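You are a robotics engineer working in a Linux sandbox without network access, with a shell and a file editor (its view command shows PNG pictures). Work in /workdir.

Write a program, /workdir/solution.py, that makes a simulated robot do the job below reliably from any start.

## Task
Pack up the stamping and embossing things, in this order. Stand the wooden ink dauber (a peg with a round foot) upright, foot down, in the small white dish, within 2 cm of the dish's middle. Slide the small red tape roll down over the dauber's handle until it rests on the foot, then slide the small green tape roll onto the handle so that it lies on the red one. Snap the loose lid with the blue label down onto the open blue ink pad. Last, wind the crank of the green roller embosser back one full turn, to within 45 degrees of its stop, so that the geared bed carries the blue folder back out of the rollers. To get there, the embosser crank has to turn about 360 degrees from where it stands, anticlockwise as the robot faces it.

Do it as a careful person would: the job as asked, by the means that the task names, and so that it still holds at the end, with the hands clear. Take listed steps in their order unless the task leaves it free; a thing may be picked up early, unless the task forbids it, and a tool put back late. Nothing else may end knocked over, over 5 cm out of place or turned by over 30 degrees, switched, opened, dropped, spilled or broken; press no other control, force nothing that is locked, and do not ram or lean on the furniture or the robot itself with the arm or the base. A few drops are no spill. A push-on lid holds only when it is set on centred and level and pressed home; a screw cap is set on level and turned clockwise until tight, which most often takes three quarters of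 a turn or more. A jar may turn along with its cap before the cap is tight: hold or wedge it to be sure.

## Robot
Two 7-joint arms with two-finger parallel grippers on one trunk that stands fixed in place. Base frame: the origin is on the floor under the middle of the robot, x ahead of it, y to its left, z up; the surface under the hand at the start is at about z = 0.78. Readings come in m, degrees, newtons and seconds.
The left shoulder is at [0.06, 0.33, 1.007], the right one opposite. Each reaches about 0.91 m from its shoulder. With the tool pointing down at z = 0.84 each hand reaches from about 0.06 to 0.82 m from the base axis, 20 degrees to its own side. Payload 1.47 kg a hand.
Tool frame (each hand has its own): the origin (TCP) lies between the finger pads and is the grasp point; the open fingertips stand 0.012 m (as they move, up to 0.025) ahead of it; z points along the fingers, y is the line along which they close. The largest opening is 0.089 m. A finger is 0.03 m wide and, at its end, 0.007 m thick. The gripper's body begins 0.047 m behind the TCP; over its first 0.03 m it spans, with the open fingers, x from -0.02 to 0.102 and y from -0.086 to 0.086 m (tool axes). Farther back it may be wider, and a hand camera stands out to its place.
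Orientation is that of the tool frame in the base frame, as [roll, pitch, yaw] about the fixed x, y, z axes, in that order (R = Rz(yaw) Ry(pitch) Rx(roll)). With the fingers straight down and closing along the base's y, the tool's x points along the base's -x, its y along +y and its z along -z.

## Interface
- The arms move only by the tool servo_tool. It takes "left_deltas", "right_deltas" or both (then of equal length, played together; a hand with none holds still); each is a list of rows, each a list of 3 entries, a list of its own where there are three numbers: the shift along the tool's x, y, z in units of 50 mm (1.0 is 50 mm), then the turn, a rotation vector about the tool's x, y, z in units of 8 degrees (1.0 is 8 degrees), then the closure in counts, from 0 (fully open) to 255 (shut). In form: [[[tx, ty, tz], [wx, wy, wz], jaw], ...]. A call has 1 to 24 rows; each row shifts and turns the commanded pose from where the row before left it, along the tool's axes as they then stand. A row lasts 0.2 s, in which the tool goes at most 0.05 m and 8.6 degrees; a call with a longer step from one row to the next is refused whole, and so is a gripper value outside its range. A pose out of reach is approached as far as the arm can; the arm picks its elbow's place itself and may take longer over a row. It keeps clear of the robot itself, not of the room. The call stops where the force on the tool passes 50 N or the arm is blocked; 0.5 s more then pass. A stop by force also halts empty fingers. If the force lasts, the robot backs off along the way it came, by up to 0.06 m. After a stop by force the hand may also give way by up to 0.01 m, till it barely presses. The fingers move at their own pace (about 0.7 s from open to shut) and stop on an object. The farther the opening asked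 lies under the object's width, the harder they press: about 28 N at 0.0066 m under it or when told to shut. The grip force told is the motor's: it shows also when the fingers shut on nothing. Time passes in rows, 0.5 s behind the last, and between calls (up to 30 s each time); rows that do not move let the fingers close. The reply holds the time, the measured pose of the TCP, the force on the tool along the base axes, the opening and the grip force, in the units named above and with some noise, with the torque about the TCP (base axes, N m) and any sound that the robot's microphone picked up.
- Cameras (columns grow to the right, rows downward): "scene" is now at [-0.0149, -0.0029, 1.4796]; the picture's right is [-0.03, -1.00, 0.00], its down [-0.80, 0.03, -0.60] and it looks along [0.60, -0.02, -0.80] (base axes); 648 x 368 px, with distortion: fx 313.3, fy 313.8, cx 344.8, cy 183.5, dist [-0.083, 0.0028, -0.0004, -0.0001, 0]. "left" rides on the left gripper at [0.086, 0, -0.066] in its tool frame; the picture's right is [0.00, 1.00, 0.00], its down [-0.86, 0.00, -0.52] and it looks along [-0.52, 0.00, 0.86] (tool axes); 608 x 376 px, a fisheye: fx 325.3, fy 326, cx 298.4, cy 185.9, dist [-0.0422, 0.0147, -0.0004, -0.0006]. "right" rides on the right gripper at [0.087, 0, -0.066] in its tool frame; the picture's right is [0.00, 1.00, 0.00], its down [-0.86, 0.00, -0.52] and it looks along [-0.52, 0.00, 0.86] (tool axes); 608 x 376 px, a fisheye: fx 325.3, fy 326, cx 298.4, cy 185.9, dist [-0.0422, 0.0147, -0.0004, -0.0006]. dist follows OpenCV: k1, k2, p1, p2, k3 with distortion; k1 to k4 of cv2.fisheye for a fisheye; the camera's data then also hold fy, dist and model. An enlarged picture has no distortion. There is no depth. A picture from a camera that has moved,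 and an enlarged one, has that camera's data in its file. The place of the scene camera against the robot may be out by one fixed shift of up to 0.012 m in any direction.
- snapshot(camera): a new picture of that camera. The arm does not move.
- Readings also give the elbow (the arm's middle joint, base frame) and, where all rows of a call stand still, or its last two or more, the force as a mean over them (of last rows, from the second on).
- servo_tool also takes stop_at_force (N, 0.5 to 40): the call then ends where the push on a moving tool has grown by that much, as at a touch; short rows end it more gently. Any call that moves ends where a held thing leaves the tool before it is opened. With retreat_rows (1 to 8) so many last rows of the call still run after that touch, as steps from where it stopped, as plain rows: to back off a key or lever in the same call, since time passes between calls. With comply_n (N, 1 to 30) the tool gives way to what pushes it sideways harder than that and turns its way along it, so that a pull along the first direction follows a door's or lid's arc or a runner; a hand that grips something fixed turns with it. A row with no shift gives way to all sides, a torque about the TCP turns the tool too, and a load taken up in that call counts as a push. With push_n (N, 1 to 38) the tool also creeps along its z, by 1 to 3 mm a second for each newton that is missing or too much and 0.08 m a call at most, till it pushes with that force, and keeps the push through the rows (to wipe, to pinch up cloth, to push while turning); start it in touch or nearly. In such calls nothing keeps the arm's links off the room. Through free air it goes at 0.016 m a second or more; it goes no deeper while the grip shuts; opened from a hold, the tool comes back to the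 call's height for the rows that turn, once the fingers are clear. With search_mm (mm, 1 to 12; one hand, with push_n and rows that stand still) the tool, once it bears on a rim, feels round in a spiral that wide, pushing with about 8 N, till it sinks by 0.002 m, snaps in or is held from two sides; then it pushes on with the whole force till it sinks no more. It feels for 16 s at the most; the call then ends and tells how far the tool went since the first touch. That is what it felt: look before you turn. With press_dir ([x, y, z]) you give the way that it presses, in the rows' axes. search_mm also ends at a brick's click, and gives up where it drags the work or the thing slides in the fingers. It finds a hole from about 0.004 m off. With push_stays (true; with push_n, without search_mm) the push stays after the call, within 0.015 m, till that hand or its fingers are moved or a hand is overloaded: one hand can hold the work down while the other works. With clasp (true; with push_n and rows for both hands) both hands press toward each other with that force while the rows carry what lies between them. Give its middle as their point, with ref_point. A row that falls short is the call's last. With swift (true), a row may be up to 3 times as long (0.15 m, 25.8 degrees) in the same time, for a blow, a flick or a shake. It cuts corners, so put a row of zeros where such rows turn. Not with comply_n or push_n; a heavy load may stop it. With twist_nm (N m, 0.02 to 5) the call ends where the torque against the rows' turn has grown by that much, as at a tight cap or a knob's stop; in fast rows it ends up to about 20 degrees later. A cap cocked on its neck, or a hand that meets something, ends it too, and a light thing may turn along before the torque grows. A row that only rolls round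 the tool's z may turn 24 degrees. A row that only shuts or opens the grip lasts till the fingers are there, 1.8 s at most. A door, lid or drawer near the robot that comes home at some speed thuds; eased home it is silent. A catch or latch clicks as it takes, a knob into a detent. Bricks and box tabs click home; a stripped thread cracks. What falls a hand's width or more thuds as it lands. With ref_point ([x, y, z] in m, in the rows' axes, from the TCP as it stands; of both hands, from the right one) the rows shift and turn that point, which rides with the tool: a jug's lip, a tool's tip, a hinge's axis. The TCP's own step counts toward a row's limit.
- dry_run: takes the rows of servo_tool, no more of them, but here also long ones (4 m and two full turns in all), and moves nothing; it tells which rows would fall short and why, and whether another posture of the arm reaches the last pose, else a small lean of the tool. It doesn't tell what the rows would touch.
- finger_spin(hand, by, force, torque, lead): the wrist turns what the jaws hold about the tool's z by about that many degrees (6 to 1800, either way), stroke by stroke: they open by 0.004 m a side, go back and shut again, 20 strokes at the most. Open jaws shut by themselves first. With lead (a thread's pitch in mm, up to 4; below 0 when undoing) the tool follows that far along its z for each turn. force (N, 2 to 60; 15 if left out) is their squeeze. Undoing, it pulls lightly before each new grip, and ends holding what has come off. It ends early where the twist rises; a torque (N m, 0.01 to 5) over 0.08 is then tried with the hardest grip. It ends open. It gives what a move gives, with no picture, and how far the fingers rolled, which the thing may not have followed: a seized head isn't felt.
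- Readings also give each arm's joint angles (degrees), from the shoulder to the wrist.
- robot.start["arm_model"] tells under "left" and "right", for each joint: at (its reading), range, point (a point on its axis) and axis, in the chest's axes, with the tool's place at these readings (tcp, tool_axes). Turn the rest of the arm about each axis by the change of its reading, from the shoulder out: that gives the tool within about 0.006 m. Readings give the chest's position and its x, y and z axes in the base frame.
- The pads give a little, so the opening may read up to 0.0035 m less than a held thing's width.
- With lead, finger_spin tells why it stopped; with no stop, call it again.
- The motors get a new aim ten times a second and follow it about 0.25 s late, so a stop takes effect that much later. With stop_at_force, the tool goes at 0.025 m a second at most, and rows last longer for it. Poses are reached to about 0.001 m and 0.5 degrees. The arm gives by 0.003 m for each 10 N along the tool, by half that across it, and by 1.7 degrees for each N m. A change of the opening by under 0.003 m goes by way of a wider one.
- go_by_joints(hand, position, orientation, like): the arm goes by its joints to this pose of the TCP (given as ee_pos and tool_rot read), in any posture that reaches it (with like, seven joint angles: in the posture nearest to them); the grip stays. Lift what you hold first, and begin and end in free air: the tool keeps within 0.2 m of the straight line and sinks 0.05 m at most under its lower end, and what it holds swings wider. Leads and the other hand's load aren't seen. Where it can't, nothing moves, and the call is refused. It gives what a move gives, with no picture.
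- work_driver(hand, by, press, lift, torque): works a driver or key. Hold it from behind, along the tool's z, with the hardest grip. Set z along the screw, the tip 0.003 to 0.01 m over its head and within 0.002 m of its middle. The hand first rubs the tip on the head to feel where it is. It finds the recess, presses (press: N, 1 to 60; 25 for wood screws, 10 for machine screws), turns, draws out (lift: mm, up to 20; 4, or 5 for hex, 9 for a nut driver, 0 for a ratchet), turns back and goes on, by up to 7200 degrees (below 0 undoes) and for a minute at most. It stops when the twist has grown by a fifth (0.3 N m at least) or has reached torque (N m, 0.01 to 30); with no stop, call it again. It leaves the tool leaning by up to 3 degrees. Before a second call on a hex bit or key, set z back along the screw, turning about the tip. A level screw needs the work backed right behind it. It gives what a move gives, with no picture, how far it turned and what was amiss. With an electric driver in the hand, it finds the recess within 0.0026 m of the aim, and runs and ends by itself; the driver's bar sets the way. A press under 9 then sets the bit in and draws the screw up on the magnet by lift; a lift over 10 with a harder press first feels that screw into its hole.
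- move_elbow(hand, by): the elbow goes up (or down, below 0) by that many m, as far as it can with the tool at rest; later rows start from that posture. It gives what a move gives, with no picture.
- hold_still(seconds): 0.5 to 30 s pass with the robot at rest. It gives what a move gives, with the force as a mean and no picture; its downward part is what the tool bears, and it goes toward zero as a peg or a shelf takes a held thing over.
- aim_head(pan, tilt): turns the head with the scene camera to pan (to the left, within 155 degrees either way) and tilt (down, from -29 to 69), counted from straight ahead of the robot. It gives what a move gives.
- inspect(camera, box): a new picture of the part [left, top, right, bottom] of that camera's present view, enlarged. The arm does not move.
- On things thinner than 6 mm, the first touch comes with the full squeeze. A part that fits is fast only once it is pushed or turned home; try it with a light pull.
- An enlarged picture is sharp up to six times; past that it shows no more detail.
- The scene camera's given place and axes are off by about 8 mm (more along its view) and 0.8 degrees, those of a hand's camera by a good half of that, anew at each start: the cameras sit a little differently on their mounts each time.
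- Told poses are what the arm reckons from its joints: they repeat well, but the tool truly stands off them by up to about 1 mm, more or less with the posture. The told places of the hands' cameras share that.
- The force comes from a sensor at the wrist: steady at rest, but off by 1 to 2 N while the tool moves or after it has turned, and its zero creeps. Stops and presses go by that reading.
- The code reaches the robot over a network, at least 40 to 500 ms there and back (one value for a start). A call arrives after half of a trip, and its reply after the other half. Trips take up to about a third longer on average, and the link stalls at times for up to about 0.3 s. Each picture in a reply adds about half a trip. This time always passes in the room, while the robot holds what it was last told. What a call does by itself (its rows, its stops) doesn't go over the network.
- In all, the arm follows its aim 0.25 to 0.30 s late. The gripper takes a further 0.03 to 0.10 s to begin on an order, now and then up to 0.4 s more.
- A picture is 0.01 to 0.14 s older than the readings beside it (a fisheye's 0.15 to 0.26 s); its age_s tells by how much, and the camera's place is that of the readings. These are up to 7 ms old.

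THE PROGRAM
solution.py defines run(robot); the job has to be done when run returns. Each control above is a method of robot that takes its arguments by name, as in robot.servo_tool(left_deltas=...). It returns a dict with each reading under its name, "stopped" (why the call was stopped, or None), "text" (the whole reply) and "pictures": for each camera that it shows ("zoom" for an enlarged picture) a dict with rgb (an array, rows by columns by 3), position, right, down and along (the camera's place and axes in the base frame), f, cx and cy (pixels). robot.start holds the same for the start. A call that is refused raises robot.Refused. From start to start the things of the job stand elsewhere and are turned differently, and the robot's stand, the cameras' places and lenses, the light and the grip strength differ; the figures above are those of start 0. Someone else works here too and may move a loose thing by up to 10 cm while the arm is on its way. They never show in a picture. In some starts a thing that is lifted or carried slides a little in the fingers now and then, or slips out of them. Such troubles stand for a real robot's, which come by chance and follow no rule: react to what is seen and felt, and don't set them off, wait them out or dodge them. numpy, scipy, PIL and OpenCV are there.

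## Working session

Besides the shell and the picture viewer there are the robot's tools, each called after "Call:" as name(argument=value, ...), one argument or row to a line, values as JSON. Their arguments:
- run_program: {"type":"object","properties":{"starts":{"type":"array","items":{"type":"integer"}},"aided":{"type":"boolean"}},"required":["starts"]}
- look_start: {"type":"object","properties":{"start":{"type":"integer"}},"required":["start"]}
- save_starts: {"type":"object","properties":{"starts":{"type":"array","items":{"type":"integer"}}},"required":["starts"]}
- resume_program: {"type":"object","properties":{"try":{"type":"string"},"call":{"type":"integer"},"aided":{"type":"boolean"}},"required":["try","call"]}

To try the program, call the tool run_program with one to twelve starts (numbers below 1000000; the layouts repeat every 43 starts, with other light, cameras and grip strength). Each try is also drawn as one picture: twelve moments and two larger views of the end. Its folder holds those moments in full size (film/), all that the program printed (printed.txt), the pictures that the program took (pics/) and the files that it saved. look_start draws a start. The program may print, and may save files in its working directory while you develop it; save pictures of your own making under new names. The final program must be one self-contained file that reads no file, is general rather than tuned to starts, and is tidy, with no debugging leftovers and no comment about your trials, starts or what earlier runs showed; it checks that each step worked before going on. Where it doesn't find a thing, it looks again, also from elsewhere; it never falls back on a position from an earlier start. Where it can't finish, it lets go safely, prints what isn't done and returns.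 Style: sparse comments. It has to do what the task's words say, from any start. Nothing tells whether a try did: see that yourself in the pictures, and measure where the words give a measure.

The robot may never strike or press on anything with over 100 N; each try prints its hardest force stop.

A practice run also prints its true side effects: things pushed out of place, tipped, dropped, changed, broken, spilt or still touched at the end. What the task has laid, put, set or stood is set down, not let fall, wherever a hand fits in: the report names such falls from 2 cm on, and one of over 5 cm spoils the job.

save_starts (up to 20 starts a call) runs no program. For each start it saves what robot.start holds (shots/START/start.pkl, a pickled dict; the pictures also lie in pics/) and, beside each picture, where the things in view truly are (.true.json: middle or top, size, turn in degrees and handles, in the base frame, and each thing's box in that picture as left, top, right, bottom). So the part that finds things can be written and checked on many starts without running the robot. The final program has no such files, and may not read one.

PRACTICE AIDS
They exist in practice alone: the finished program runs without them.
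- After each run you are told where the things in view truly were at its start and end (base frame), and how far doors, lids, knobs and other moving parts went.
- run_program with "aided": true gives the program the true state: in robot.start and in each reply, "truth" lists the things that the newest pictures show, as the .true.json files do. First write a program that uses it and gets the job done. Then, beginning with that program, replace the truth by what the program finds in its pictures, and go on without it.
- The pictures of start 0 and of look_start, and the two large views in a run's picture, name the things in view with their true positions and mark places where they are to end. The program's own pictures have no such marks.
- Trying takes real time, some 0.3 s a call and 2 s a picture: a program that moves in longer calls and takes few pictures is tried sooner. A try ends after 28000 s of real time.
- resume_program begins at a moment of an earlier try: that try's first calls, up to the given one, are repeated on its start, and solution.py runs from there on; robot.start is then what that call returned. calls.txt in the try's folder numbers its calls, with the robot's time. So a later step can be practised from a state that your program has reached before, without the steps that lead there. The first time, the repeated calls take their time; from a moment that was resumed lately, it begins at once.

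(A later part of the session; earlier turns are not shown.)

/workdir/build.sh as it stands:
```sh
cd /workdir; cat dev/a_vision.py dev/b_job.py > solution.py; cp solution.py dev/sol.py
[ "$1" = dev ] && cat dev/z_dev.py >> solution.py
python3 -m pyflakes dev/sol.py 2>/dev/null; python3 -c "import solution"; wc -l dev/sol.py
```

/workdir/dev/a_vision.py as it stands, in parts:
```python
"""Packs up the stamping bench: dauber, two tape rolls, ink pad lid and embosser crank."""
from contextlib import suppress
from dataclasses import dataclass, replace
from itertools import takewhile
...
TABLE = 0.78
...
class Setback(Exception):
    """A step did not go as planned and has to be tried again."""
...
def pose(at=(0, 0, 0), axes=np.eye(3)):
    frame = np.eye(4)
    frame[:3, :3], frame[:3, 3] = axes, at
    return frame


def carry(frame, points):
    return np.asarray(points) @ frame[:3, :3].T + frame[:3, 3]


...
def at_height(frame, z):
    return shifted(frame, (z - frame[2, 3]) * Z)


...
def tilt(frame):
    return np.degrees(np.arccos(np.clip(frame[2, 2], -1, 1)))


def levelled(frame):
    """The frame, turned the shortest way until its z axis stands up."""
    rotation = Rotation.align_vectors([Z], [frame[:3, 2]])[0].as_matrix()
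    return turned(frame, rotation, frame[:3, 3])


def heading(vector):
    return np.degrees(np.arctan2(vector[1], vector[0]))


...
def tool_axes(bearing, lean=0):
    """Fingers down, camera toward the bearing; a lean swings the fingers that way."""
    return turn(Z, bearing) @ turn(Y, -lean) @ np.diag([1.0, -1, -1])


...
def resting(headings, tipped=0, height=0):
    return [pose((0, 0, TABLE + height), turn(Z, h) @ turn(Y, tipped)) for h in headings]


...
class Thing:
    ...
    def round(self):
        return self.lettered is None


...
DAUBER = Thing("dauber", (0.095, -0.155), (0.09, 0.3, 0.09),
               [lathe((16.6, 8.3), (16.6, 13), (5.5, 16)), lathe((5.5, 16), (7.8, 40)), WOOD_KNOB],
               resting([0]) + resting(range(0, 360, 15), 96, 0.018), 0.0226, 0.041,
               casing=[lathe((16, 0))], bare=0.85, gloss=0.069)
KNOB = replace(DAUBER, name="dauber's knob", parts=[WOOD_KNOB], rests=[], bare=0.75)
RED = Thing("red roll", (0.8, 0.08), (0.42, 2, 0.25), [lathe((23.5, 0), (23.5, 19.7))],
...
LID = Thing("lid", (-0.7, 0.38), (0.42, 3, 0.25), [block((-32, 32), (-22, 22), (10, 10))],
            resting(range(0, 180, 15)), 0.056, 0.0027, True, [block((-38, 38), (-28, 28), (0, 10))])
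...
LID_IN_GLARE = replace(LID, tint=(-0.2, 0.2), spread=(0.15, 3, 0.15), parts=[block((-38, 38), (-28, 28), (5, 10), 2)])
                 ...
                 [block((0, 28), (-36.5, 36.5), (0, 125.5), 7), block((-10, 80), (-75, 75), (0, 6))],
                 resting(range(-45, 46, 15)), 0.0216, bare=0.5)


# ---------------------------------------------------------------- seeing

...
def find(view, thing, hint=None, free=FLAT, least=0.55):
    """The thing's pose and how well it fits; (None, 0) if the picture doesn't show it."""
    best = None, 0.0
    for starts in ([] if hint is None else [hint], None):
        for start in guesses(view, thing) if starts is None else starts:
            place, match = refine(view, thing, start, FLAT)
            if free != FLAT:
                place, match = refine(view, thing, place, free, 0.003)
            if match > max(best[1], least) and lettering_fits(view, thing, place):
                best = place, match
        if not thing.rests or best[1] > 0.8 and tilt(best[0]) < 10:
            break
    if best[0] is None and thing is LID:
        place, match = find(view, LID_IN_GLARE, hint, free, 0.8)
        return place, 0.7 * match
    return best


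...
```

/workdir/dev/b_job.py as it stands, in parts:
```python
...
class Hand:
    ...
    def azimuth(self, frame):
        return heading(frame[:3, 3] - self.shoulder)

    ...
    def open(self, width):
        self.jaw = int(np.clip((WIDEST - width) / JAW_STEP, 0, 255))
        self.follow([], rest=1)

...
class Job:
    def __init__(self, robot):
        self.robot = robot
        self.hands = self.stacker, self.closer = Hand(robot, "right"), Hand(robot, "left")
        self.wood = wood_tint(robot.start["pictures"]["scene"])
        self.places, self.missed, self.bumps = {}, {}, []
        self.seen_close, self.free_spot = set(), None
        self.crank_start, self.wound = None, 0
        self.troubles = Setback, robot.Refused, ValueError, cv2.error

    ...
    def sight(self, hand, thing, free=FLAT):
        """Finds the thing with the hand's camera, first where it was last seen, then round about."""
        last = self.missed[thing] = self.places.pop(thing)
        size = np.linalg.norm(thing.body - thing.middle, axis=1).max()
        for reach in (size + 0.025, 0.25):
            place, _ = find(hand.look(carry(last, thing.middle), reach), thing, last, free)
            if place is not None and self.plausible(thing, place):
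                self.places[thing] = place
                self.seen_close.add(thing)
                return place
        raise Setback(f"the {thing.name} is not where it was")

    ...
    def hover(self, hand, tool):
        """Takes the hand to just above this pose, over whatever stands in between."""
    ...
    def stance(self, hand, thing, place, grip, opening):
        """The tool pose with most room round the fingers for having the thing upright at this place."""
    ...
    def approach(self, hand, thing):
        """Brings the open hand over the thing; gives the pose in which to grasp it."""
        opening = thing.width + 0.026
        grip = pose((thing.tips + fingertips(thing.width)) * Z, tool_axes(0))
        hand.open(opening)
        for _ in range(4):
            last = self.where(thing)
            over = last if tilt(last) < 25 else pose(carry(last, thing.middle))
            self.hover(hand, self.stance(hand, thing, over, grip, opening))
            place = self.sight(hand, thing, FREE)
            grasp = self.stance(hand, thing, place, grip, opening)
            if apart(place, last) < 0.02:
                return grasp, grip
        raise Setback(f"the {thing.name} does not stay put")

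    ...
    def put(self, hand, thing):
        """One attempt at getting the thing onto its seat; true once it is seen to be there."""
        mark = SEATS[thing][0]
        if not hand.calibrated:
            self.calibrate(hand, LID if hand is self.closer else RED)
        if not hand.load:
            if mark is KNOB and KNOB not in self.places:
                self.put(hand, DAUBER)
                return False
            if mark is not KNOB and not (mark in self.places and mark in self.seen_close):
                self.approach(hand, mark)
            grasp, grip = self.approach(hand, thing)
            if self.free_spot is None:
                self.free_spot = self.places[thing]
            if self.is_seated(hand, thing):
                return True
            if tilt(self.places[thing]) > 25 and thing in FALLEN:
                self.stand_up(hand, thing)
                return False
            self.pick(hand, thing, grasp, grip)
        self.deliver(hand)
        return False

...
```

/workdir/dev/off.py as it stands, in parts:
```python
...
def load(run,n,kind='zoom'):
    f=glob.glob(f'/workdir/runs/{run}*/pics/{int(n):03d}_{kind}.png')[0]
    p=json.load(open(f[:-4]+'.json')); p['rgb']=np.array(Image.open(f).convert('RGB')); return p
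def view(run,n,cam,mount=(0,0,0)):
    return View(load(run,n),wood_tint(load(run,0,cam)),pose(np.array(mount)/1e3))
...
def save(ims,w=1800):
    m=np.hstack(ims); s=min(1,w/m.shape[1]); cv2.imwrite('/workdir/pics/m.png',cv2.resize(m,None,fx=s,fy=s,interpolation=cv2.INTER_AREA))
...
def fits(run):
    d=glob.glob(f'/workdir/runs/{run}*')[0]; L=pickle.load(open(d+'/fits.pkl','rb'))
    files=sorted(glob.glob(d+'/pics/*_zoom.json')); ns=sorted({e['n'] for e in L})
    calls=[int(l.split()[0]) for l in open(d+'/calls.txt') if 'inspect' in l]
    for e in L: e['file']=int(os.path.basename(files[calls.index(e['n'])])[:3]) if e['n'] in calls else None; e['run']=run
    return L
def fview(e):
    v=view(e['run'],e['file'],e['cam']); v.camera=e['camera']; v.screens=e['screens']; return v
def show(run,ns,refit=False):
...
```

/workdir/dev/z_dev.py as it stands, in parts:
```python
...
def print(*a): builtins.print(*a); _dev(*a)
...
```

Call:
run_program(
  starts=[50,46,64,49,45],
  aided=true,
)

```text
start 50: the program ran to its end; ended at 80 s after 43 calls; force stops 0; side effects: none; picture: runs/018_start50/film.png
truly, at the start (base frame, m): ink dauber middle [0.55, -0.08, 0.816], turned -90.0 degrees; bead dish top [0.59, 0.07, 0.784], turned -90.0 degrees; washi tape roll middle [0.42, 0.03, 0.79], turned -90.0 degrees; washi tape roll middle [0.42, -0.13, 0.79], turned -90.0 degrees; ink pad middle [0.47, 0.2, 0.787], turned -90.0 degrees; embosser crank middle [0.933, 0.28, 0.835], turned to 360.2 degrees (shut 0.0, open 1080.0); filming light switch middle [0.55, 0.231, 1.257], slid to -0.0 (shut 0.0, open 0.01); ink pad lid middle [0.47, 0.33, 0.785], turned -90.0 degrees; card offcut middle [0.625, 0.294, 0.784], turned -95.0 degrees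; sorting dish middle [0.59, 0.07, 0.794], turned -90.0 degrees; card offcut middle [0.625, 0.318, 0.784], turned -91.0 degrees; scrap tray middle [0.625, 0.33, 0.792], turned -90.0 degrees; card offcut middle [0.625, 0.342, 0.784], turned -87.0 degrees; card offcut middle [0.625, 0.366, 0.784], turned -83.0 degrees
truly, at the end (base frame, m): ink dauber middle [0.55, -0.08, 0.816], turned -90.0 degrees; bead dish top [0.59, 0.07, 0.784], turned -90.0 degrees; washi tape roll middle [0.42, 0.03, 0.79], turned -90.0 degrees; washi tape roll middle [0.42, -0.13, 0.79], turned -90.0 degrees; ink pad middle [0.466, 0.199, 0.787], turned -91.0 degrees; embosser crank middle [0.933, 0.28, 0.835], turned to 360.2 degrees (shut 0.0, open 1080.0); ink pad lid middle [0.466, 0.199, 0.793], turned -91.0 degrees; sorting dish middle [0.59, 0.07, 0.794], turned -90.0 degrees; card offcut middle [0.625, 0.294, 0.784], turned -95.0 degrees; card offcut middle [0.625, 0.318, 0.784], turned -91.0 degrees; scrap tray middle [0.625, 0.33, 0.792], turned -90.0 degrees; card offcut middle [0.625, 0.342, 0.784], turned -87.0 degrees; card offcut middle [0.625, 0.366, 0.784], turned -83.0 degrees; card panel middle [0.71, 0.41, 0.78], turned -93.0 degrees; card strip middle [0.865, 0.15, 0.78], turned -94.0 degrees; card panel middle [0.81, 0.41, 0.78], turned -86.0 degrees
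truly, parts that move: embosser crank turns from 0 (shut) to 1080 (open) degrees: 360.2 at the start, 360.2 to 360.2 on the way, 360.2 at the end; filming light switch slides from 0 (shut) to 10 (open) mm: -0 at the start, -0 to -0 on the way, -0 at the end
All steps are done.

start 46: the program ran to its end; ended at 148 s after 77 calls; force stops 0; side effects: none; picture: runs/018_start46/film.png
truly, at the start (base frame, m): ink dauber middle [0.45, -0.23, 0.816], turned -90.0 degrees; bead dish top [0.49, -0.08, 0.784], turned -90.0 degrees; washi tape roll middle [0.32, -0.12, 0.79], turned -90.0 degrees; washi tape roll middle [0.32, -0.28, 0.79], turned -90.0 degrees; ink pad middle [0.37, 0.05, 0.787], turned -90.0 degrees; embosser crank middle [0.833, 0.13, 0.835], turned to 360.2 degrees (shut 0.0, open 1080.0); filming light switch middle [0.45, 0.081, 1.257], slid to -0.0 (shut 0.0, open 0.01); sorting dish middle [0.49, -0.08, 0.794], turned -90.0 degrees; ink pad lid middle [0.37, 0.18, 0.785], turned -90.0 degrees; scrap tray middle [0.525, 0.18, 0.792], turned -90.0 degrees; card offcut middle [0.525, 0.144, 0.784], turned -95.0 degrees; card offcut middle [0.525, 0.168, 0.784], turned -91.0 degrees; card offcut middle [0.525, 0.192, 0.784], turned -87.0 degrees; card offcut middle [0.525, 0.216, 0.784], turned -83.0 degrees
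truly, at the end (base frame, m): ink dauber middle [0.484, -0.082, 0.82], turned 165.0 degrees; bead dish top [0.49, -0.08, 0.784], turned -90.0 degrees; washi tape roll middle [0.32, -0.12, 0.79], turned -90.0 degrees; washi tape roll middle [0.317, -0.281, 0.79], turned -90.0 degrees; ink pad middle [0.37, 0.05, 0.787], turned -90.0 degrees; embosser crank middle [0.833, 0.13, 0.835], turned to 360.2 degrees (shut 0.0, open 1080.0); sorting dish middle [0.49, -0.08, 0.794], turned -90.0 degrees; card offcut middle [0.525, 0.144, 0.784], turned -95.0 degrees; card offcut middle [0.525, 0.168, 0.784], turned -91.0 degrees; scrap tray middle [0.525, 0.18, 0.792], turned -90.0 degrees; card offcut middle [0.525, 0.192, 0.784], turned -87.0 degrees; card strip middle [0.765, -0.09, 0.78], turned -84.0 degrees; card strip middle [0.765, -0.045, 0.78], turned -89.0 degrees; ink pad lid middle [0.37, 0.18, 0.785], turned -90.0 degrees; card strip middle [0.765, 0.0, 0.78], turned -94.0 degrees; card offcut middle [0.525, 0.216, 0.784], turned -83.0 degrees
truly, parts that move: embosser crank turns from 0 (shut) to 1080 (open) degrees: 360.2 at the start, 360.2 to 360.2 on the way, 360.2 at the end; filming light switch slides from 0 (shut) to 10 (open) mm: -0 at the start, -0 to -0 on the way, -0 at the end; card front turns from 0 (shut) to 172 (open) degrees: -0 at the start, -0 to -0 on the way, -0 at the end; ribbon bow turns from -4 (shut) to 60 (open) degrees: 0 at the start, 0 to 0 on the way, 0 at the end; ribbon bow turns from -4 (shut) to 60 (open) degrees: 0 at the start, 0 to 0 on the way, 0 at the end; ribbon bow turns from -9 (shut) to 60 (open) degrees: -4.5 at the start, -4.5 to -4.5 on the way, -4.5 at the end
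Setback: drill.
Setback: the dauber is not where it was.
All steps are done.

start 64: the program ran to its end; ended at 251 s after 176 calls; force stops 0; side effects: dauber tipped; picture: runs/018_start64/film.png
truly, at the start (base frame, m): ink dauber middle [0.5, -0.28, 0.816], turned -90.0 degrees; bead dish top [0.54, -0.13, 0.784], turned -90.0 degrees; washi tape roll middle [0.37, -0.17, 0.79], turned -90.0 degrees; washi tape roll middle [0.37, -0.33, 0.79], turned -90.0 degrees; ink pad middle [0.42, 0.0, 0.787], turned -90.0 degrees; embosser crank middle [0.883, 0.08, 0.835], turned to 360.2 degrees (shut 0.0, open 1080.0); sorting dish middle [0.54, -0.13, 0.794], turned -90.0 degrees; ink pad lid middle [0.42, 0.13, 0.785], turned -90.0 degrees; wax pick middle [0.637, -0.487, 0.79], turned 99.0 degrees
truly, at the end (base frame, m): ink dauber middle [0.51, -0.163, 0.805], turned -74.0 degrees; bead dish top [0.545, -0.108, 0.784], turned -77.0 degrees; washi tape roll middle [0.37, -0.17, 0.79], turned -90.0 degrees; washi tape roll middle [0.37, -0.33, 0.79], turned -90.0 degrees; ink pad middle [0.42, 0.0, 0.787], turned -90.0 degrees; embosser crank middle [0.883, 0.08, 0.835], turned to 360.2 degrees (shut 0.0, open 1080.0); sorting dish middle [0.545, -0.108, 0.794], turned -77.0 degrees; card offcut middle [0.575, 0.094, 0.784], turned -95.0 degrees; card strip middle [0.815, -0.14, 0.78], turned -84.0 degrees; card offcut middle [0.575, 0.118, 0.784], turned -91.0 degrees; card strip middle [0.815, -0.095, 0.78], turned -89.0 degrees; scrap tray middle [0.575, 0.13, 0.792], turned -90.0 degrees; card strip middle [0.815, -0.05, 0.78], turned -94.0 degrees; card offcut middle [0.575, 0.142, 0.784], turned -87.0 degrees; ink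 pad lid middle [0.42, 0.13, 0.785], turned -90.0 degrees; wax pick middle [0.637, -0.487, 0.79], turned 99.0 degrees
truly, parts that move: embosser crank turns from 0 (shut) to 1080 (open) degrees: 360.2 at the start, 360.2 to 360.2 on the way, 360.2 at the end; ribbon bow turns from -9 (shut) to 60 (open) degrees: -4.5 at the start, -4.5 to -4.5 on the way, -4.5 at the end; ribbon bow turns from -4 (shut) to 60 (open) degrees: 0 at the start, 0 to 0 on the way, 0 at the end; card front turns from 0 (shut) to 172 (open) degrees: -0 at the start, -0 to -0 on the way, -0 at the end; punch lever turns from 0 (shut) to 16 (open) degrees: -0 at the start, -0 to -0 on the way, -0 at the end
Setback: drill.
Setback: the dauber is not where it was.
Setback: the dauber is not where it was.
Setback: the dauber is not where it was.
Setback: the dauber is not where it was.
Setback: the dauber is not where it was.
Setback: the dauber is not where it was.
Setback: the dauber is not where it was.
All steps are done.

start 49: the program ran to its end; ended at 194 s after 104 calls; force stops 0; side effects: none; picture: runs/018_start49/film.png
truly, at the start (base frame, m): ink dauber middle [0.55, -0.13, 0.816], turned -90.0 degrees; bead dish top [0.59, 0.02, 0.784], turned -90.0 degrees; washi tape roll middle [0.42, -0.02, 0.79], turned -90.0 degrees; washi tape roll middle [0.42, -0.18, 0.79], turned -90.0 degrees; ink pad middle [0.47, 0.15, 0.787], turned -90.0 degrees; embosser crank middle [0.933, 0.23, 0.835], turned to 360.2 degrees (shut 0.0, open 1080.0); filming light switch middle [0.55, 0.181, 1.257], slid to -0.0 (shut 0.0, open 0.01); ink pad lid middle [0.47, 0.28, 0.785], turned -90.0 degrees; sorting dish middle [0.59, 0.02, 0.794], turned -90.0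 degrees
truly, at the end (base frame, m): ink dauber middle [0.593, 0.038, 0.82], turned 162.0 degrees; bead dish top [0.592, 0.039, 0.784], turned -103.0 degrees; washi tape roll middle [0.42, -0.02, 0.79], turned -90.0 degrees; washi tape roll middle [0.42, -0.18, 0.79], turned -90.0 degrees; ink pad middle [0.47, 0.15, 0.787], turned -90.0 degrees; embosser crank middle [0.933, 0.23, 0.835], turned to 360.2 degrees (shut 0.0, open 1080.0); sorting dish middle [0.592, 0.039, 0.794], turned -103.0 degrees; card offcut middle [0.625, 0.244, 0.784], turned -95.0 degrees; card offcut middle [0.625, 0.268, 0.784], turned -91.0 degrees; scrap tray middle [0.625, 0.28, 0.792], turned -90.0 degrees; card offcut middle [0.625, 0.292, 0.784], turned -87.0 degrees; ink pad lid middle [0.47, 0.28, 0.785], turned -90.0 degrees; card strip middle [0.865, 0.055, 0.78], turned -89.0 degrees; card strip middle [0.865, 0.01, 0.78], turned -84.0 degrees; card offcut middle [0.625, 0.316, 0.784], turned -83.0 degrees; card strip middle [0.865, 0.1, 0.78], turned -94.0 degrees
truly, parts that move: embosser crank turns from 0 (shut) to 1080 (open) degrees: 360.2 at the start, 360.2 to 360.2 on the way, 360.2 at the end; filming light switch slides from 0 (shut) to 10 (open) mm: -0 at the start, -0 to -0 on the way, -0 at the end; ribbon bow turns from -9 (shut) to 60 (open) degrees: -4.5 at the start, -4.5 to -4.5 on the way, -4.5 at the end; ribbon bow turns from -4 (shut) to 60 (open) degrees: 0 at the start, 0 to 0 on the way, 0 at the end; card front turns from 0 (shut) to 172 (open) degrees: -0 at the start, -0 to -0 on the way, -0 at the end
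Setback: drill.
Setback: the dauber is not where it was.
All steps are done.

start 45: the program ran to its end; ended at 171 s after 83 calls; force stops 0; side effects: none; picture: runs/018_start45/film.png
truly, at the start (base frame, m): ink dauber middle [0.5, -0.18, 0.816], turned -90.0 degrees; bead dish top [0.54, -0.03, 0.784], turned -90.0 degrees; washi tape roll middle [0.37, -0.07, 0.79], turned -90.0 degrees; washi tape roll middle [0.37, -0.23, 0.79], turned -90.0 degrees; ink pad middle [0.42, 0.1, 0.787], turned -90.0 degrees; embosser crank middle [0.883, 0.18, 0.835], turned to 360.2 degrees (shut 0.0, open 1080.0); filming light switch middle [0.5, 0.131, 1.257], slid to -0.0 (shut 0.0, open 0.01); ink pad lid middle [0.42, 0.23, 0.785], turned -90.0 degrees; scrap tray middle [0.575, 0.23, 0.792], turned -90.0 degrees; card offcut middle [0.575, 0.218, 0.784], turned -91.0 degrees; card offcut middle [0.575, 0.242, 0.784], turned -87.0 degrees; card offcut middle [0.575, 0.194, 0.784], turned -95.0 degrees; card offcut middle [0.575, 0.266, 0.784], turned -83.0 degrees; card panel middle [0.66, 0.31, 0.78], turned -93.0 degrees; sorting dish middle [0.54, -0.03, 0.794], turned -90.0 degrees
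truly, at the end (base frame, m): ink dauber middle [0.536, -0.034, 0.82], turned 114.0 degrees; bead dish top [0.54, -0.03, 0.784], turned -90.0 degrees; washi tape roll middle [0.37, -0.07, 0.79], turned -90.0 degrees; washi tape roll middle [0.37, -0.23, 0.79], turned -90.0 degrees; ink pad middle [0.42, 0.1, 0.787], turned -90.0 degrees; embosser crank middle [0.883, 0.18, 0.835], turned to 360.2 degrees (shut 0.0, open 1080.0); sorting dish middle [0.54, -0.03, 0.794], turned -90.0 degrees; card offcut middle [0.575, 0.194, 0.784], turned -95.0 degrees; card offcut middle [0.575, 0.218, 0.784], turned -91.0 degrees; scrap tray middle [0.575, 0.23, 0.792], turned -90.0 degrees; card offcut middle [0.575, 0.242, 0.784], turned -87.0 degrees; card strip middle [0.815, -0.04, 0.78], turned -84.0 degrees; card strip middle [0.815, 0.005, 0.78], turned -89.0 degrees; ink pad lid middle [0.42, 0.23, 0.785], turned -90.0 degrees; card strip middle [0.815, 0.05, 0.78], turned -94.0 degrees; card offcut middle [0.575, 0.266, 0.784], turned -83.0 degrees
truly, parts that move: embosser crank turns from 0 (shut) to 1080 (open) degrees: 360.2 at the start, 360.2 to 360.2 on the way, 360.2 at the end; filming light switch slides from 0 (shut) to 10 (open) mm: -0 at the start, -0 to -0 on the way, -0 at the end; ribbon bow turns from -9 (shut) to 60 (open) degrees: -4.5 at the start, -4.5 to -4.5 on the way, -4.5 at the end; ribbon bow turns from -4 (shut) to 60 (open) degrees: 0 at the start, 0 to 0 on the way, 0 at the end; card front turns from 0 (shut) to 172 (open) degrees: -0 at the start, -0 to -0 on the way, -0 at the end; punch lever turns from 0 (shut) to 16 (open) degrees: -0 at the start, -0 to -0 on the way, -0 at the end; ribbon bow turns from -9 (shut) to 60 (open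) degrees: -4.5 at the start, -4.5 to -4.5 on the way, -4.5 at the end
Setback: drill.
All steps are done.
```

```bash
cd /workdir/runs; sed -n '/DRILL/,$p' 018_start64/dev.txt | grep -v "roll\|lid\|pad\|embosser" | head -16 | cut -c1-150; echo; sed -n '/DRILL/,$p' 018_start49/dev.txt | grep  "find da\|find dish\|Setb\|force on" | cut -c1-150; tail -8 018_start50/dev.txt | cut -c1-200; cd ../dev; python3 - <<'E'
from off import *
L=[e for e in fits('018_start64') if e['thing']=='dauber' and e['n']>33 and e['cam']!='scene']
show('018_start64',[e['n'] for e in L[:4]])
from PIL import Image
i=Image.open('/workdir/pics/m.png'); i.thumbnail((1300,700)); i.save('/workdir/pics/m.png')
E
```

```text
DRILL (0.54, -0.13) dauber (0.85, 0, 50, 0.875)
Setback: drill.
  [41] find dauber 0.00  
  [42] find dauber 0.00  
Setback: the dauber is not where it was.
  [55] find dauber 0.62 [1098.9 -744.8  798. ] tilt 96.0 h 138.5 err [ 615.7 -605.5  -10.8] true tilt 123 yaw -74.0
  [57] find dauber 0.71 [1083.2 -730.7  798. ] tilt 96.0 h 134.4 err [ 598.2 -593.3  -10.8] true tilt 123 yaw -74.0
  [61] find dauber 0.74 [ 527.4 -177.7  780. ] tilt 0.0 h 2.6 err [ 17.4 -14.7  11. ] true tilt 123 yaw -74.0
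  [63] find dauber 0.00  
  [64] find dauber 0.00  
Setback: the dauber is not where it was.
  [79] find dauber 0.63 [1087.4 -727.6  798. ] tilt 96.0 h 127.7 err [ 599.3 -592.9  -10.8] true tilt 123 yaw -74.0
  [83] find dauber 0.88 [ 527.8 -177.9  780. ] tilt 0.0 h 4.2 err [ 17.8 -14.9  11. ] true tilt 123 yaw -74.0
  [85] find dauber 0.00  
  [86] find dauber 0.00  
Setback: the dauber is not where it was.

Setback: drill.
  [39] find dauber 0.00  
  [40] find dauber 0.83 [1082.9 -547.4  801.6] tilt 108.6 h 129.7 err [ 602.6 -459.9   -3.9] true tilt 96 yaw 47.0
Setback: the dauber is not where it was.
  [59] find dauber 0.56 [470.2 -89.4 798. ] tilt 96.0 h 137.8 err [-8.3 -2.4  0.2] true tilt 96 yaw 47.0
  [61] find dauber 1.09 [476.1 -85.7 797. ] tilt 94.4 h 173.2 err [-2.3  1.2  0.2] true tilt 96 yaw 47.0
  [64] find dauber 1.15 [476.7 -85.5 797.4] tilt 94.0 h 176.7 err [-1.9  1.2  0.9] true tilt 96 yaw 47.0
  [69] servo_tool right [0.5452, -0.1306, 0.8119] F [0.1, 0.0, 0.5] w 0.0195 27.9 J [-110  -34  128  113   36   50  -24] E [ 0.16 -0.16  1.23] ['the f
  [74] find dauber 1.14 [ 513.6 -144.9  796.6] tilt 94.4 h -137.0 err [-1.5  0.5 -0.2] true tilt 96 yaw 113.0
  [77] find dauber 1.11 [ 513.7 -144.5  798.6] tilt 95.1 h -148.5 err [-1.4  0.7  1.3] true tilt 96 yaw 113.0
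  [82] servo_tool right [0.575, 0.0117, 0.8507] F [0.4, 0.0, 1.2] w 0.0227 27.9 J [ -91  -39  124  123  168   34 -139] E [ 0.11 -0.12  1.22] ['the for
  [87] find dauber 0.81 [584.2  24.5 788.8] tilt 3.6 h -2.1 err [-0.7  1.3  4.7] true tilt 0 yaw 131.0
  [88] find dish 1.02 [590.6  39.  780. ] tilt 0.0 h 1.5 err [-1.4 -0.  -0.2] true tilt 0 yaw -103.0
  [92] find dauber 0.61 [581.1  22.  780. ] tilt 0.0 h 12.0 err [-5.9 -2.  -4. ] true tilt 0 yaw 131.0
  [96] find dish 1.05 [590.9  38.4 780. ] tilt 0.0 h 2.2 err [-1.1 -0.6 -0.2] true tilt 0 yaw -103.0
  [98] servo_tool right [0.5916, 0.0369, 0.8553] F [0.2, 0.2, 0.6] w 0.0227 28.1 J [-120  -48  141   75   31   68  -46] E [ 0.21 -0.14  1.17] ['the fo
  [103] find dauber 0.93 [589.8  35.4 784.7] tilt 3.1 h 143.4 err [-2.3 -0.8  0.6] true tilt 0 yaw 162.0
  [104] find dish 1.00 [591.   38.5 780. ] tilt 0.0 h 14.2 err [-1.  -0.5 -0.2] true tilt 0 yaw -103.0
  [31] find lid 0.99 [468.3 329.1 780.5] tilt 0.2 h 90.2 err [-1.7 -0.9  0.5] true tilt 0 yaw -90.0
  [34] held lid 0.99 [465.3 232.4 820.5] tilt 0.2 h -88.8 err [-1.7 -0.6  0.5] true tilt 0 yaw -89.0
  [35] find ink pad 0.95 [468.6 198.2 782.5] tilt 2.4 h 90.3 err [-1.4 -1.5  2.5] true tilt 0 yaw -90.0
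  [37] servo_tool left [0.4706, 0.198, 0.8138] F [-0.2, 0.1, -0.2] w 0.0562 28.0 J [  3   8  15 136  -4  36 -70] E [0.15 0.31 1.29] ['snap', 'the force on the tool changed by as much as w']
  [38] servo_tool left [0.4716, 0.1974, 0.8134] F [0.2, 0.1, 0.2] w 0.0562 28.0 J [  3   8  15 136  -4  36 -70] E [0.15 0.31 1.29] ['the force on the tool changed by as much as w']
  [43] find lid 0.99 [464.  198.1 788.7] tilt 0.2 h -90.5 err [-2.  -0.9  0.7] true tilt 0 yaw -91.0
True
All steps are done.
```

View /workdir/pics/m.png

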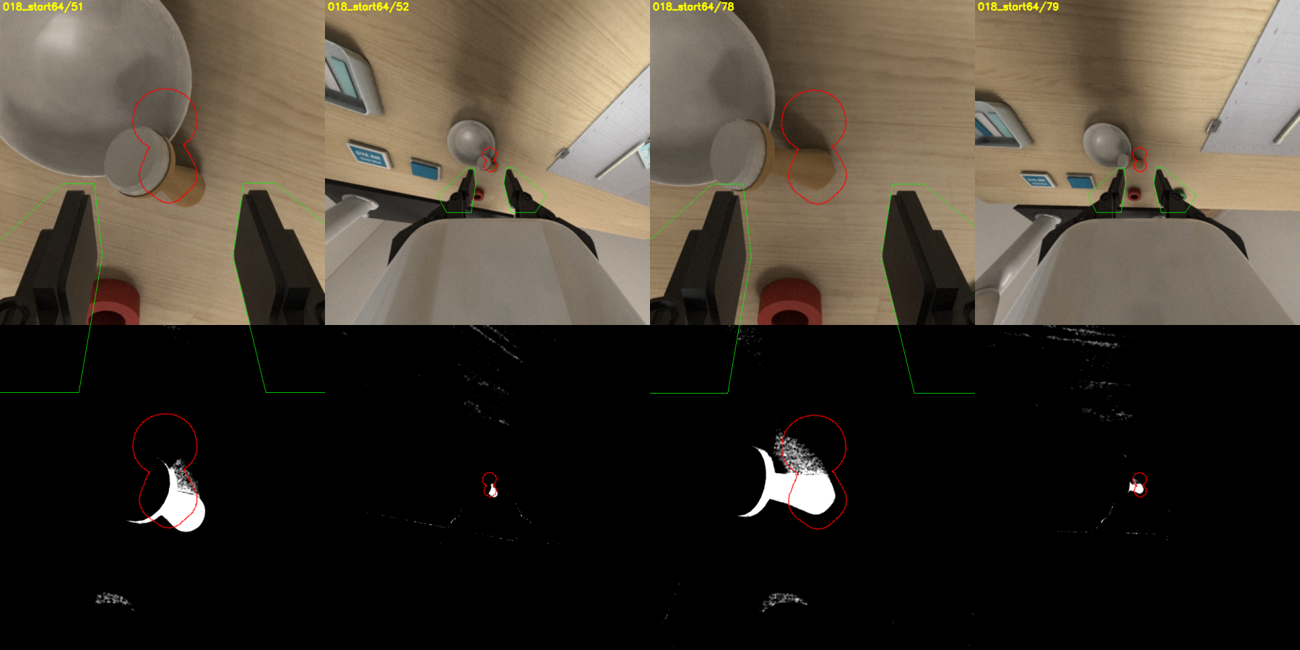

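```bash
cd /workdir; python3 - <<'E'
def rep(a,b):
    global s
    assert s.count(a)==1,(s.count(a),a); s=s.replace(a,b)
p='dev/a_vision.py'; s=open(p).read()
rep('''KNOB = replace(DAUBER''','''PROPPED_DAUBER = replace(DAUBER, rests=resting(range(0, 360, 15), 122, 0.044) + resting(range(0, 360, 15), 70, 0.018))
KNOB = replace(DAUBER''')
rep('''                 resting(range(-45, 46, 15)), 0.0216, bare=0.5)
''','''                 resting(range(-45, 46, 15)), 0.0216, bare=0.5)
# How else a thing may look, and how well that has to fit.
OTHER_LOOKS = {LID: (LID_IN_GLARE, 0.8), DAUBER: (PROPPED_DAUBER, 0.7)}
''')
rep('''    if best[0] is None and thing is LID:
        place, match = find(view, LID_IN_GLARE, hint, free, 0.8)
''','''    if best[0] is None and thing in OTHER_LOOKS:
        other, least = OTHER_LOOKS[thing]
        place, match = find(view, other, hint, free, least)
''')
open(p,'w').write(s)
p='dev/b_job.py'; s=open(p).read()
rep("for reach in (size + 0.025, 0.25):","for reach in (size + 0.025, size + 0.12):")
rep('''        raise Setback(f"the {thing.name} is not where it was")''','''        self.misses[thing] += 1
        raise Setback(f"the {thing.name} is not where it was")''')
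rep("self.places, self.missed, self.bumps = {}, {}, []","self.places, self.last_seen, self.misses, self.bumps = {}, {}, Counter(), []")
s=s.replace("self.missed","self.last_seen")
rep('''            self.hover(hand, self.stance(hand, thing, over, grip, opening))
''','''            aside = (0, 0, 65, -65)[self.misses[thing] % 4]
            self.hover(hand, pose(over[:3, 3], tool_axes(hand.azimuth(over) + aside)) if aside
                       else self.stance(hand, thing, over, grip, opening))
''')
rep('''                self.approach(hand, mark)
''','''                self.approach(hand, mark)
                self.places[mark] = at_height(levelled(self.places[mark]), TABLE)
''')
open(p,'w').write(s)
p='dev/a_vision.py'; s=open(p).read()
rep("from contextlib import suppress\n","from collections import Counter\nfrom contextlib import suppress\n")
open(p,'w').write(s)
E
sh build.sh; cd dev; timeout 80 python3 - <<'E'
from off import *
import time
L=[e for e in fits('018_start64') if e['thing']=='dauber' and e['n']>33]
for e in L[:9]:
    t=time.time(); p,m=find(fview(e),DAUBER,*e['args']); print(e['n'],e['cam'],None if p is None else (carry(p,.036*Z)*1e3,round(tilt(p)),round(heading(p[:3,2]))),round(m,2),round(time.time()-t,1))
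for f in sorted(glob.glob('/workdir/runs/018_start64/pics/*_zoom.png'))[11:16]:
    n=int(os.path.basename(f)[:3]); P=load('018_start64',n)
    if P['position'][2]>1.3:
        p,m=find(view('018_start64',n,'scene'),DAUBER); print('head',n,None if p is None else (carry(p,.036*Z)*1e3,round(tilt(p)),round(heading(p[:3,2]))),round(m,2))
E
sed -n '/^class Job/,/# The crank/p' sol.py
```

```text
989 dev/sol.py
41 right None 0.0 2.5
42 right None 0.0 0.9
55 scene (array([1125.7, -768.5,  794.2]), 96, -42) 0.62 1.1
57 scene (array([1108.2, -756.3,  794.2]), 96, -46) 0.71 1.2
61 scene (array([ 527.4, -177.7,  816. ]), 0, 0) 0.74 1.3
63 right None 0.0 2.5
64 right None 0.0 1.7
79 scene (array([1109.3, -755.9,  794.2]), 96, -52) 0.63 1.2
83 scene (array([ 527.8, -177.9,  816. ]), 0, 0) 0.88 1.0
head 61 None 0.0
head 63 None 0.0
head 66 None 0.0
head 68 (array([1125.7, -768.5,  794.2]), 96, -42) 0.62
class Job:
    def __init__(self, robot):
        self.robot = robot
        self.hands = self.stacker, self.closer = Hand(robot, "right"), Hand(robot, "left")
        self.wood = wood_tint(robot.start["pictures"]["scene"])
        self.places, self.last_seen, self.misses, self.bumps = {}, {}, Counter(), []
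        self.seen_close, self.free_spot = set(), None
        self.crank_start, self.wound = None, 0
        self.troubles = Setback, robot.Refused, ValueError, cv2.error

    # Finding things

    def survey(self, *things):
        """Looks over the bench with the head, the hands out of the way."""
        for hand in self.hands:
            self.park(hand)
        matches = dict.fromkeys(things, 0.0)
        for spot in SURVEY:
            way = np.r_[spot, TABLE] - HEAD
            dip = np.degrees(np.arctan2(-way[2], np.linalg.norm(way[:2])))
            self.robot.aim_head(pan=heading(way), tilt=min(dip, 68))
            view = View(enlarge(self.robot, "scene", Z, 0.34), self.wood)
            for thing in things:
                place, match = find(view, thing)
                if match > matches[thing] and self.plausible(thing, place):
                    self.places[thing], matches[thing] = place, match
                    self.seen_close.discard(thing)
            if min(matches.values()) > 0.75:
                return

    def plausible(self, thing, place):
        """Whether a sighting is within reach, and not too far from where the thing went missing."""
        reach = min(apart(place, pose(hand.shoulder)) for hand in self.hands)
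        return (reach < (1.05 if thing is EMBOSSER else 0.75)
                and apart(place, self.last_seen.get(thing, place)) < (0.35 if thing in SEATS else 0.16))

    def where(self, thing):
        if thing not in self.places:
            self.survey(thing)
        if thing not in self.places:
            raise Setback(f"the {thing.name} is not to be found")
        return self.places[thing]

    def sight(self, hand, thing, free=FLAT):
        """Finds the thing with the hand's camera, first where it was last seen, then round about."""
        last = self.last_seen[thing] = self.places.pop(thing)
        size = np.linalg.norm(thing.body - thing.middle, axis=1).max()
        for reach in (size + 0.025, size + 0.12):
            place, _ = find(hand.look(carry(last, thing.middle), reach), thing, last, free)
            if place is not None and self.plausible(thing, place):
                self.places[thing] = place
                self.seen_close.add(thing)
                return place
        self.misses[thing] += 1
        raise Setback(f"the {thing.name} is not where it was")

    def calibrate(self, hand, thing):
        """Finds how the hand's camera is off on its mount, by looking at one thing from three sides."""
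        self.approach(hand, thing)
        bearing = hand.azimuth(self.places[thing])
        terms, seen = [], []
        for swing in (60, 0, -60):
            self.hover(hand, pose(self.places[thing][:3, 3], tool_axes(bearing + swing)))
            seen.append(self.sight(hand, thing, LEVEL)[:3, 3] - TABLE * Z)
            terms.append(np.c_[-(hand.pose @ hand.camera)[:3, :3], X, Y])
        answer = np.linalg.lstsq(np.vstack(terms), np.hstack(seen), rcond=None)[0]
        if np.abs(np.vstack(terms) @ answer - np.hstack(seen)).max() > 0.002 or np.abs(answer[:3]).max() > 0.015:
            raise Setback(f"the views of the {thing.name} disagree")
        hand.mount, hand.calibrated = pose(answer[:3]), True

    # Moving over the bench

    def obstacles(self, *but):
        """Points of the known things; one that seems to lie on its side may yet stand."""
        bodies = []
        for thing, place in self.places.items():
            if thing not in but:
                upright = at_height(pose(carry(place, thing.middle), turn(Z, heading(place[:3, 0]))), TABLE)
                bodies += [carry(place, thing.body), carry(upright if tilt(place) > 25 else place, thing.body)]
        return np.vstack([*bodies, *self.bumps, np.zeros(3)])

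    def safe_height(self, hand, start, end):
        """The lowest TCP height at which the hand and its load pass over everything on this way."""
        points = self.obstacles(hand.load)
        way = np.linspace(start[:2, 3], end[:2, 3], 20)
        near = np.linalg.norm(points[:, None, :2] - way, axis=2).min(axis=1) < 0.07
        hang = 0.025
        if hand.load:
            hang = max(hang, *(-carry(pose(axes=tool[:3, :3]) @ hand.grip, hand.load.body)[:, 2].min()
                               for tool in (start, end)))
        return max([TABLE + 0.04, *points[near, 2] + 0.015]) + hang

    def hover(self, hand, tool):
        """Takes the hand to just above this pose, over whatever stands in between."""
        start, level = hand.aim, self.safe_height(hand, hand.aim, tool)
        path = [at_height(start, max(level, start[2, 3]))]
        first, last = heading(start[:3, 0]), heading(tool[:3, 0])
        if abs(last - first) > 150:
            path.append(turned(path[0], turn(Z, (last - first) / 2), path[0][:3, 3]))
        hand.go(*path, at_height(tool, level), at_height(tool, self.safe_height(hand, tool, tool)))

    def rise(self, hand):
        hand.go(at_height(hand.aim, max(hand.aim[2, 3], self.safe_height(hand, hand.aim, hand.aim))))

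    def park(self, hand):
        spot = pose((0.26, np.copysign(0.52, hand.shoulder[1]), 0.9), tool_axes(0))
        if apart(hand.aim, spot) < 0.01:
            return
        if hand.aim[2, 3] > 1:
            back = pose((0.25, hand.aim[1, 3], hand.aim[2, 3]), hand.aim[:3, :3])
            hand.go(back, pose((0.25, hand.shoulder[1], 1.08), hand.aim[:3, :3]))
            hand.swing(spot, PARK_JOINTS)
        else:
            self.rise(hand)
            hand.go(at_height(spot, max(hand.aim[2, 3], self.safe_height(hand, hand.aim, spot))))

    def stance(self, hand, thing, place, grip, opening):
        """The tool pose with most room round the fingers for having the thing upright at this place."""
        azimuth = hand.azimuth(place)
        swings = np.arange(-105, 106, 15)
        if not thing.round:
            swings = [s for s in wrap(heading(place[:3, 0]) - azimuth + np.array([0, 180])) if abs(s) < 125]
        points = self.obstacles(thing)
        tools = [pose(place[:3, 3], turn(Z, azimuth + s)) @ np.linalg.inv(grip) for s in swings]
        scores = [min(clearance(tool, opening, points), 0.02) - 1e-5 * abs(s) for tool, s in zip(tools, swings)]
        return tools[np.argmax(scores)]

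    # Picking and placing

    def approach(self, hand, thing):
        """Brings the open hand over the thing; gives the pose in which to grasp it."""
        opening = thing.width + 0.026
        grip = pose((thing.tips + fingertips(thing.width)) * Z, tool_axes(0))
        hand.open(opening)
        for _ in range(4):
            last = self.where(thing)
            over = last if tilt(last) < 25 else pose(carry(last, thing.middle))
            aside = (0, 0, 65, -65)[self.misses[thing] % 4]
            self.hover(hand, pose(over[:3, 3], tool_axes(hand.azimuth(over) + aside)) if aside
                       else self.stance(hand, thing, over, grip, opening))
            place = self.sight(hand, thing, FREE)
            grasp = self.stance(hand, thing, place, grip, opening)
            if apart(place, last) < 0.02:
                return grasp, grip
        raise Setback(f"the {thing.name} does not stay put")

    def pick(self, hand, thing, grasp, grip):
        place = self.places[thing]
        self.hover(hand, grasp)
        if hand.feel(grasp, 4):
            half = hand.reading("grip_width") / 2
            self.bumps.append(carry(hand.pose, [(0, y, fingertips(2 * half)) for y in (-half, half)]))
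            raise Setback(f"the fingers met something at the {thing.name}")
        hand.go(grasp)
        if apart(self.sight(hand, thing), place) > 0.005:
            raise Setback(f"the {thing.name} has moved")
        hand.take(thing, grip, levelled(place))

    def check_grip(self, hand):
        """Sees how the load sits in the fingers; gives how far the tool has to turn for it."""
        expected = hand.aim @ hand.grip
        view = hand.look(carry(expected, hand.load.middle), 0.055, past_load=False)
        place, match = refine(view, hand.load, expected, FREE, 0.012)
        if match < 0.5 and hand.load is LID:
            place, match = refine(view, LID_IN_GLARE, expected, FREE, 0.012)
        if match < 0.5:
            raise Setback(f"the {hand.load.name} is not to be seen in the fingers")
        hand.grip = np.linalg.inv(hand.aim) @ place
        return tilt(place)

    def deliver(self, hand):
        """Lines the load up with its seat, looking at both from one side, and sets it down."""
        thing = hand.load
        mark, height = SEATS[thing]
        opening = thing.width + 0.012
        for _ in range(4):
            last = self.where(mark)
            tool = self.stance(hand, thing, at_height(last, TABLE + height), hand.grip, opening)
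            self.hover(hand, shifted(tool, -0.035 * turn(Z, heading(tool[:3, 0])) @ X))
            askew = self.check_grip(hand)
            if apart(self.sight(hand, mark), last) < 0.015 and askew < 6:
                break
        else:
            raise Setback(f"the {thing.name} does not line up with the {mark.name}")
        seat = at_height(self.places[mark], TABLE + height)
        facing = heading((hand.aim @ hand.grip)[:3, 0])
        if not thing.round:
            facing += wrap(heading(seat[:3, 0]) - facing, 180)
        seat = pose(seat[:3, 3], turn(Z, facing))
        tool = seat @ np.linalg.inv(hand.grip)
        self.hover(hand, tool)
        touched = hand.feel(shifted(tool, -0.007 * Z), 4)
        if not hand.holds(thing):
            raise Setback(f"the {thing.name} left the fingers")
        if thing is LID:
            self.press_home(hand)
        elif not touched or hand.pose[2, 3] - tool[2, 3] > 0.005:
            raise Setback(f"the {thing.name} did not come down on its seat")
        self.release(hand, seat)

    def press_home(self, hand):
        for force in (8, 20):
            hand.feel(shifted(hand.aim, -0.012 * Z), force)
            if "snap" in hand.heard:
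                return
        raise Setback("the lid did not snap on")

    def release(self, hand, place):
        hand.open(hand.load.width + 0.012)
        self.places[hand.load], hand.load = place, None
        self.rise(hand)

    def is_seated(self, hand, thing):
        mark, height = SEATS[thing]
        place = self.places[thing]
        if tilt(place) > 10 or abs(place[2, 3] - TABLE - height) > 0.006:
            return False
        if thing is DAUBER:
            self.places[KNOB] = at_height(levelled(place), TABLE + height)
            return apart(place, self.where(DISH)) < 0.05 and apart(place, self.sight(hand, DISH)) < 0.012
        return apart(place, self.where(mark)) < 0.01 and (thing is not LID or "snap" in hand.heard)

    def put(self, hand, thing):
        """One attempt at getting the thing onto its seat; true once it is seen to be there."""
        mark = SEATS[thing][0]
        if not hand.calibrated:
            self.calibrate(hand, LID if hand is self.closer else RED)
        if not hand.load:
            if mark is KNOB and KNOB not in self.places:
                self.put(hand, DAUBER)
                return False
            if mark is not KNOB and not (mark in self.places and mark in self.seen_close):
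                self.approach(hand, mark)
                self.places[mark] = at_height(levelled(self.places[mark]), TABLE)
            grasp, grip = self.approach(hand, thing)
            if self.free_spot is None:
                self.free_spot = self.places[thing]
            if self.is_seated(hand, thing):
                return True
            if tilt(self.places[thing]) > 25 and thing in FALLEN:
                self.stand_up(hand, thing)
                return False
            self.pick(hand, thing, grasp, grip)
        self.deliver(hand)
        return False

    # Putting mishaps right

    def plan_stand_up(self, hand, thing, opening):
        """Where to grasp a fallen thing and where to let it down: upright, or else lying more handily."""
        place = self.places[thing]
        to_move, to_stand, most_lean = FALLEN[thing]

        def grasp_at(along, axes, aside=0):
            pinch = carry(place, along * Z)
            pinch[2] = max(pinch[2] - 0.003, TABLE + 0.0115)
            return pose(pinch - axes @ (aside, 0, fingertips(thing.width) - 0.007), axes)

        bearing = heading(place[:3, 2])
        swing = wrap(bearing - hand.azimuth(place))
        grasp = grasp_at(to_stand, tool_axes(bearing, BACK_LEAN), 0.006)
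        cramped = apart(place, self.places[DISH]) < 0.055 or clearance(grasp, opening, self.obstacles(thing)) < 0.002
        if abs(swing) < 125 and not cramped:
            spot = self.places[DISH] if thing is DAUBER else self.free_spot
            last_axes = tool_axes(hand.azimuth(spot), min(tilt(place) + BACK_LEAN, most_lean))
        else:
            spot, reverse = self.free_spot, abs(swing) > 90
            grasp = grasp_at(to_move, tool_axes(bearing + 180 * reverse))
            last_axes = tool_axes(hand.azimuth(spot) - np.copysign(110, swing) * reverse)
        middle = last_axes @ carry(np.linalg.inv(grasp) @ place, thing.middle)
        return grasp, pose(spot[:3, 3] - middle, last_axes)

    def stand_up(self, hand, thing):
        opening = thing.width + 0.016
        hand.open(opening)
        last = self.places[thing]
        self.hover(hand, self.plan_stand_up(hand, thing, opening)[0])
        place = self.sight(hand, thing, FREE)
        if apart(place, last) > 0.01 or tilt(place) < 25:
            raise Setback(f"the {thing.name} does not lie still")
        grasp, end = self.plan_stand_up(hand, thing, opening)
        self.hover(hand, grasp)
        if hand.feel(grasp, 4) and hand.pose[2, 3] > grasp[2, 3] + 0.005:
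            raise Setback(f"the fingers met something at the {thing.name}")
        hand.take(thing, np.linalg.inv(hand.aim) @ place, place)
        level = self.safe_height(hand, grasp, end)
        try:
            halfway = pose((grasp[:3, 3] + end[:3, 3]) / 2, tool_axes(heading(end[:3, 0])))
            hand.go(*(at_height(tool, level) for tool in (hand.aim, halfway, end)))
        finally:
            if hand.holds(thing):
                hand.feel(at_height(hand.aim, TABLE + 0.02), 4)
                self.release(hand, hand.aim @ hand.grip)

    def put_back(self, hand):
        """Sets the load down where it was picked up."""
        held = levelled(hand.aim @ hand.grip)
        place = shifted(held, hand.source[:3, 3] - held[:3, 3])
        tool = place @ np.linalg.inv(hand.grip)
        self.hover(hand, tool)
        hand.feel(shifted(tool, -0.015 * Z), 4)
        self.release(hand, place)

    def recover(self, hand):
        """Gets the hand back into free air and empty, noting where a lost load has gone."""
        hand.follow([], rest=1)
        if hand.load and hand.holds(hand.load):
            self.put_back(hand)
        if hand.load:
            self.places[hand.load], hand.load = at_height(levelled(hand.aim @ hand.grip), TABLE), None
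        if hand.jaw == 255:
            hand.open(hand.reading("grip_width") + 0.012)
        self.rise(hand)

    # The crank
```

```bash
cd /workdir; grep -nE "^\s*while " solution.py; wc -l solution.py; sh build.sh; cmp solution.py dev/sol.py; python3 -c "import solution"; nproc
```

```text
989 solution.py
989 dev/sol.py
2
```

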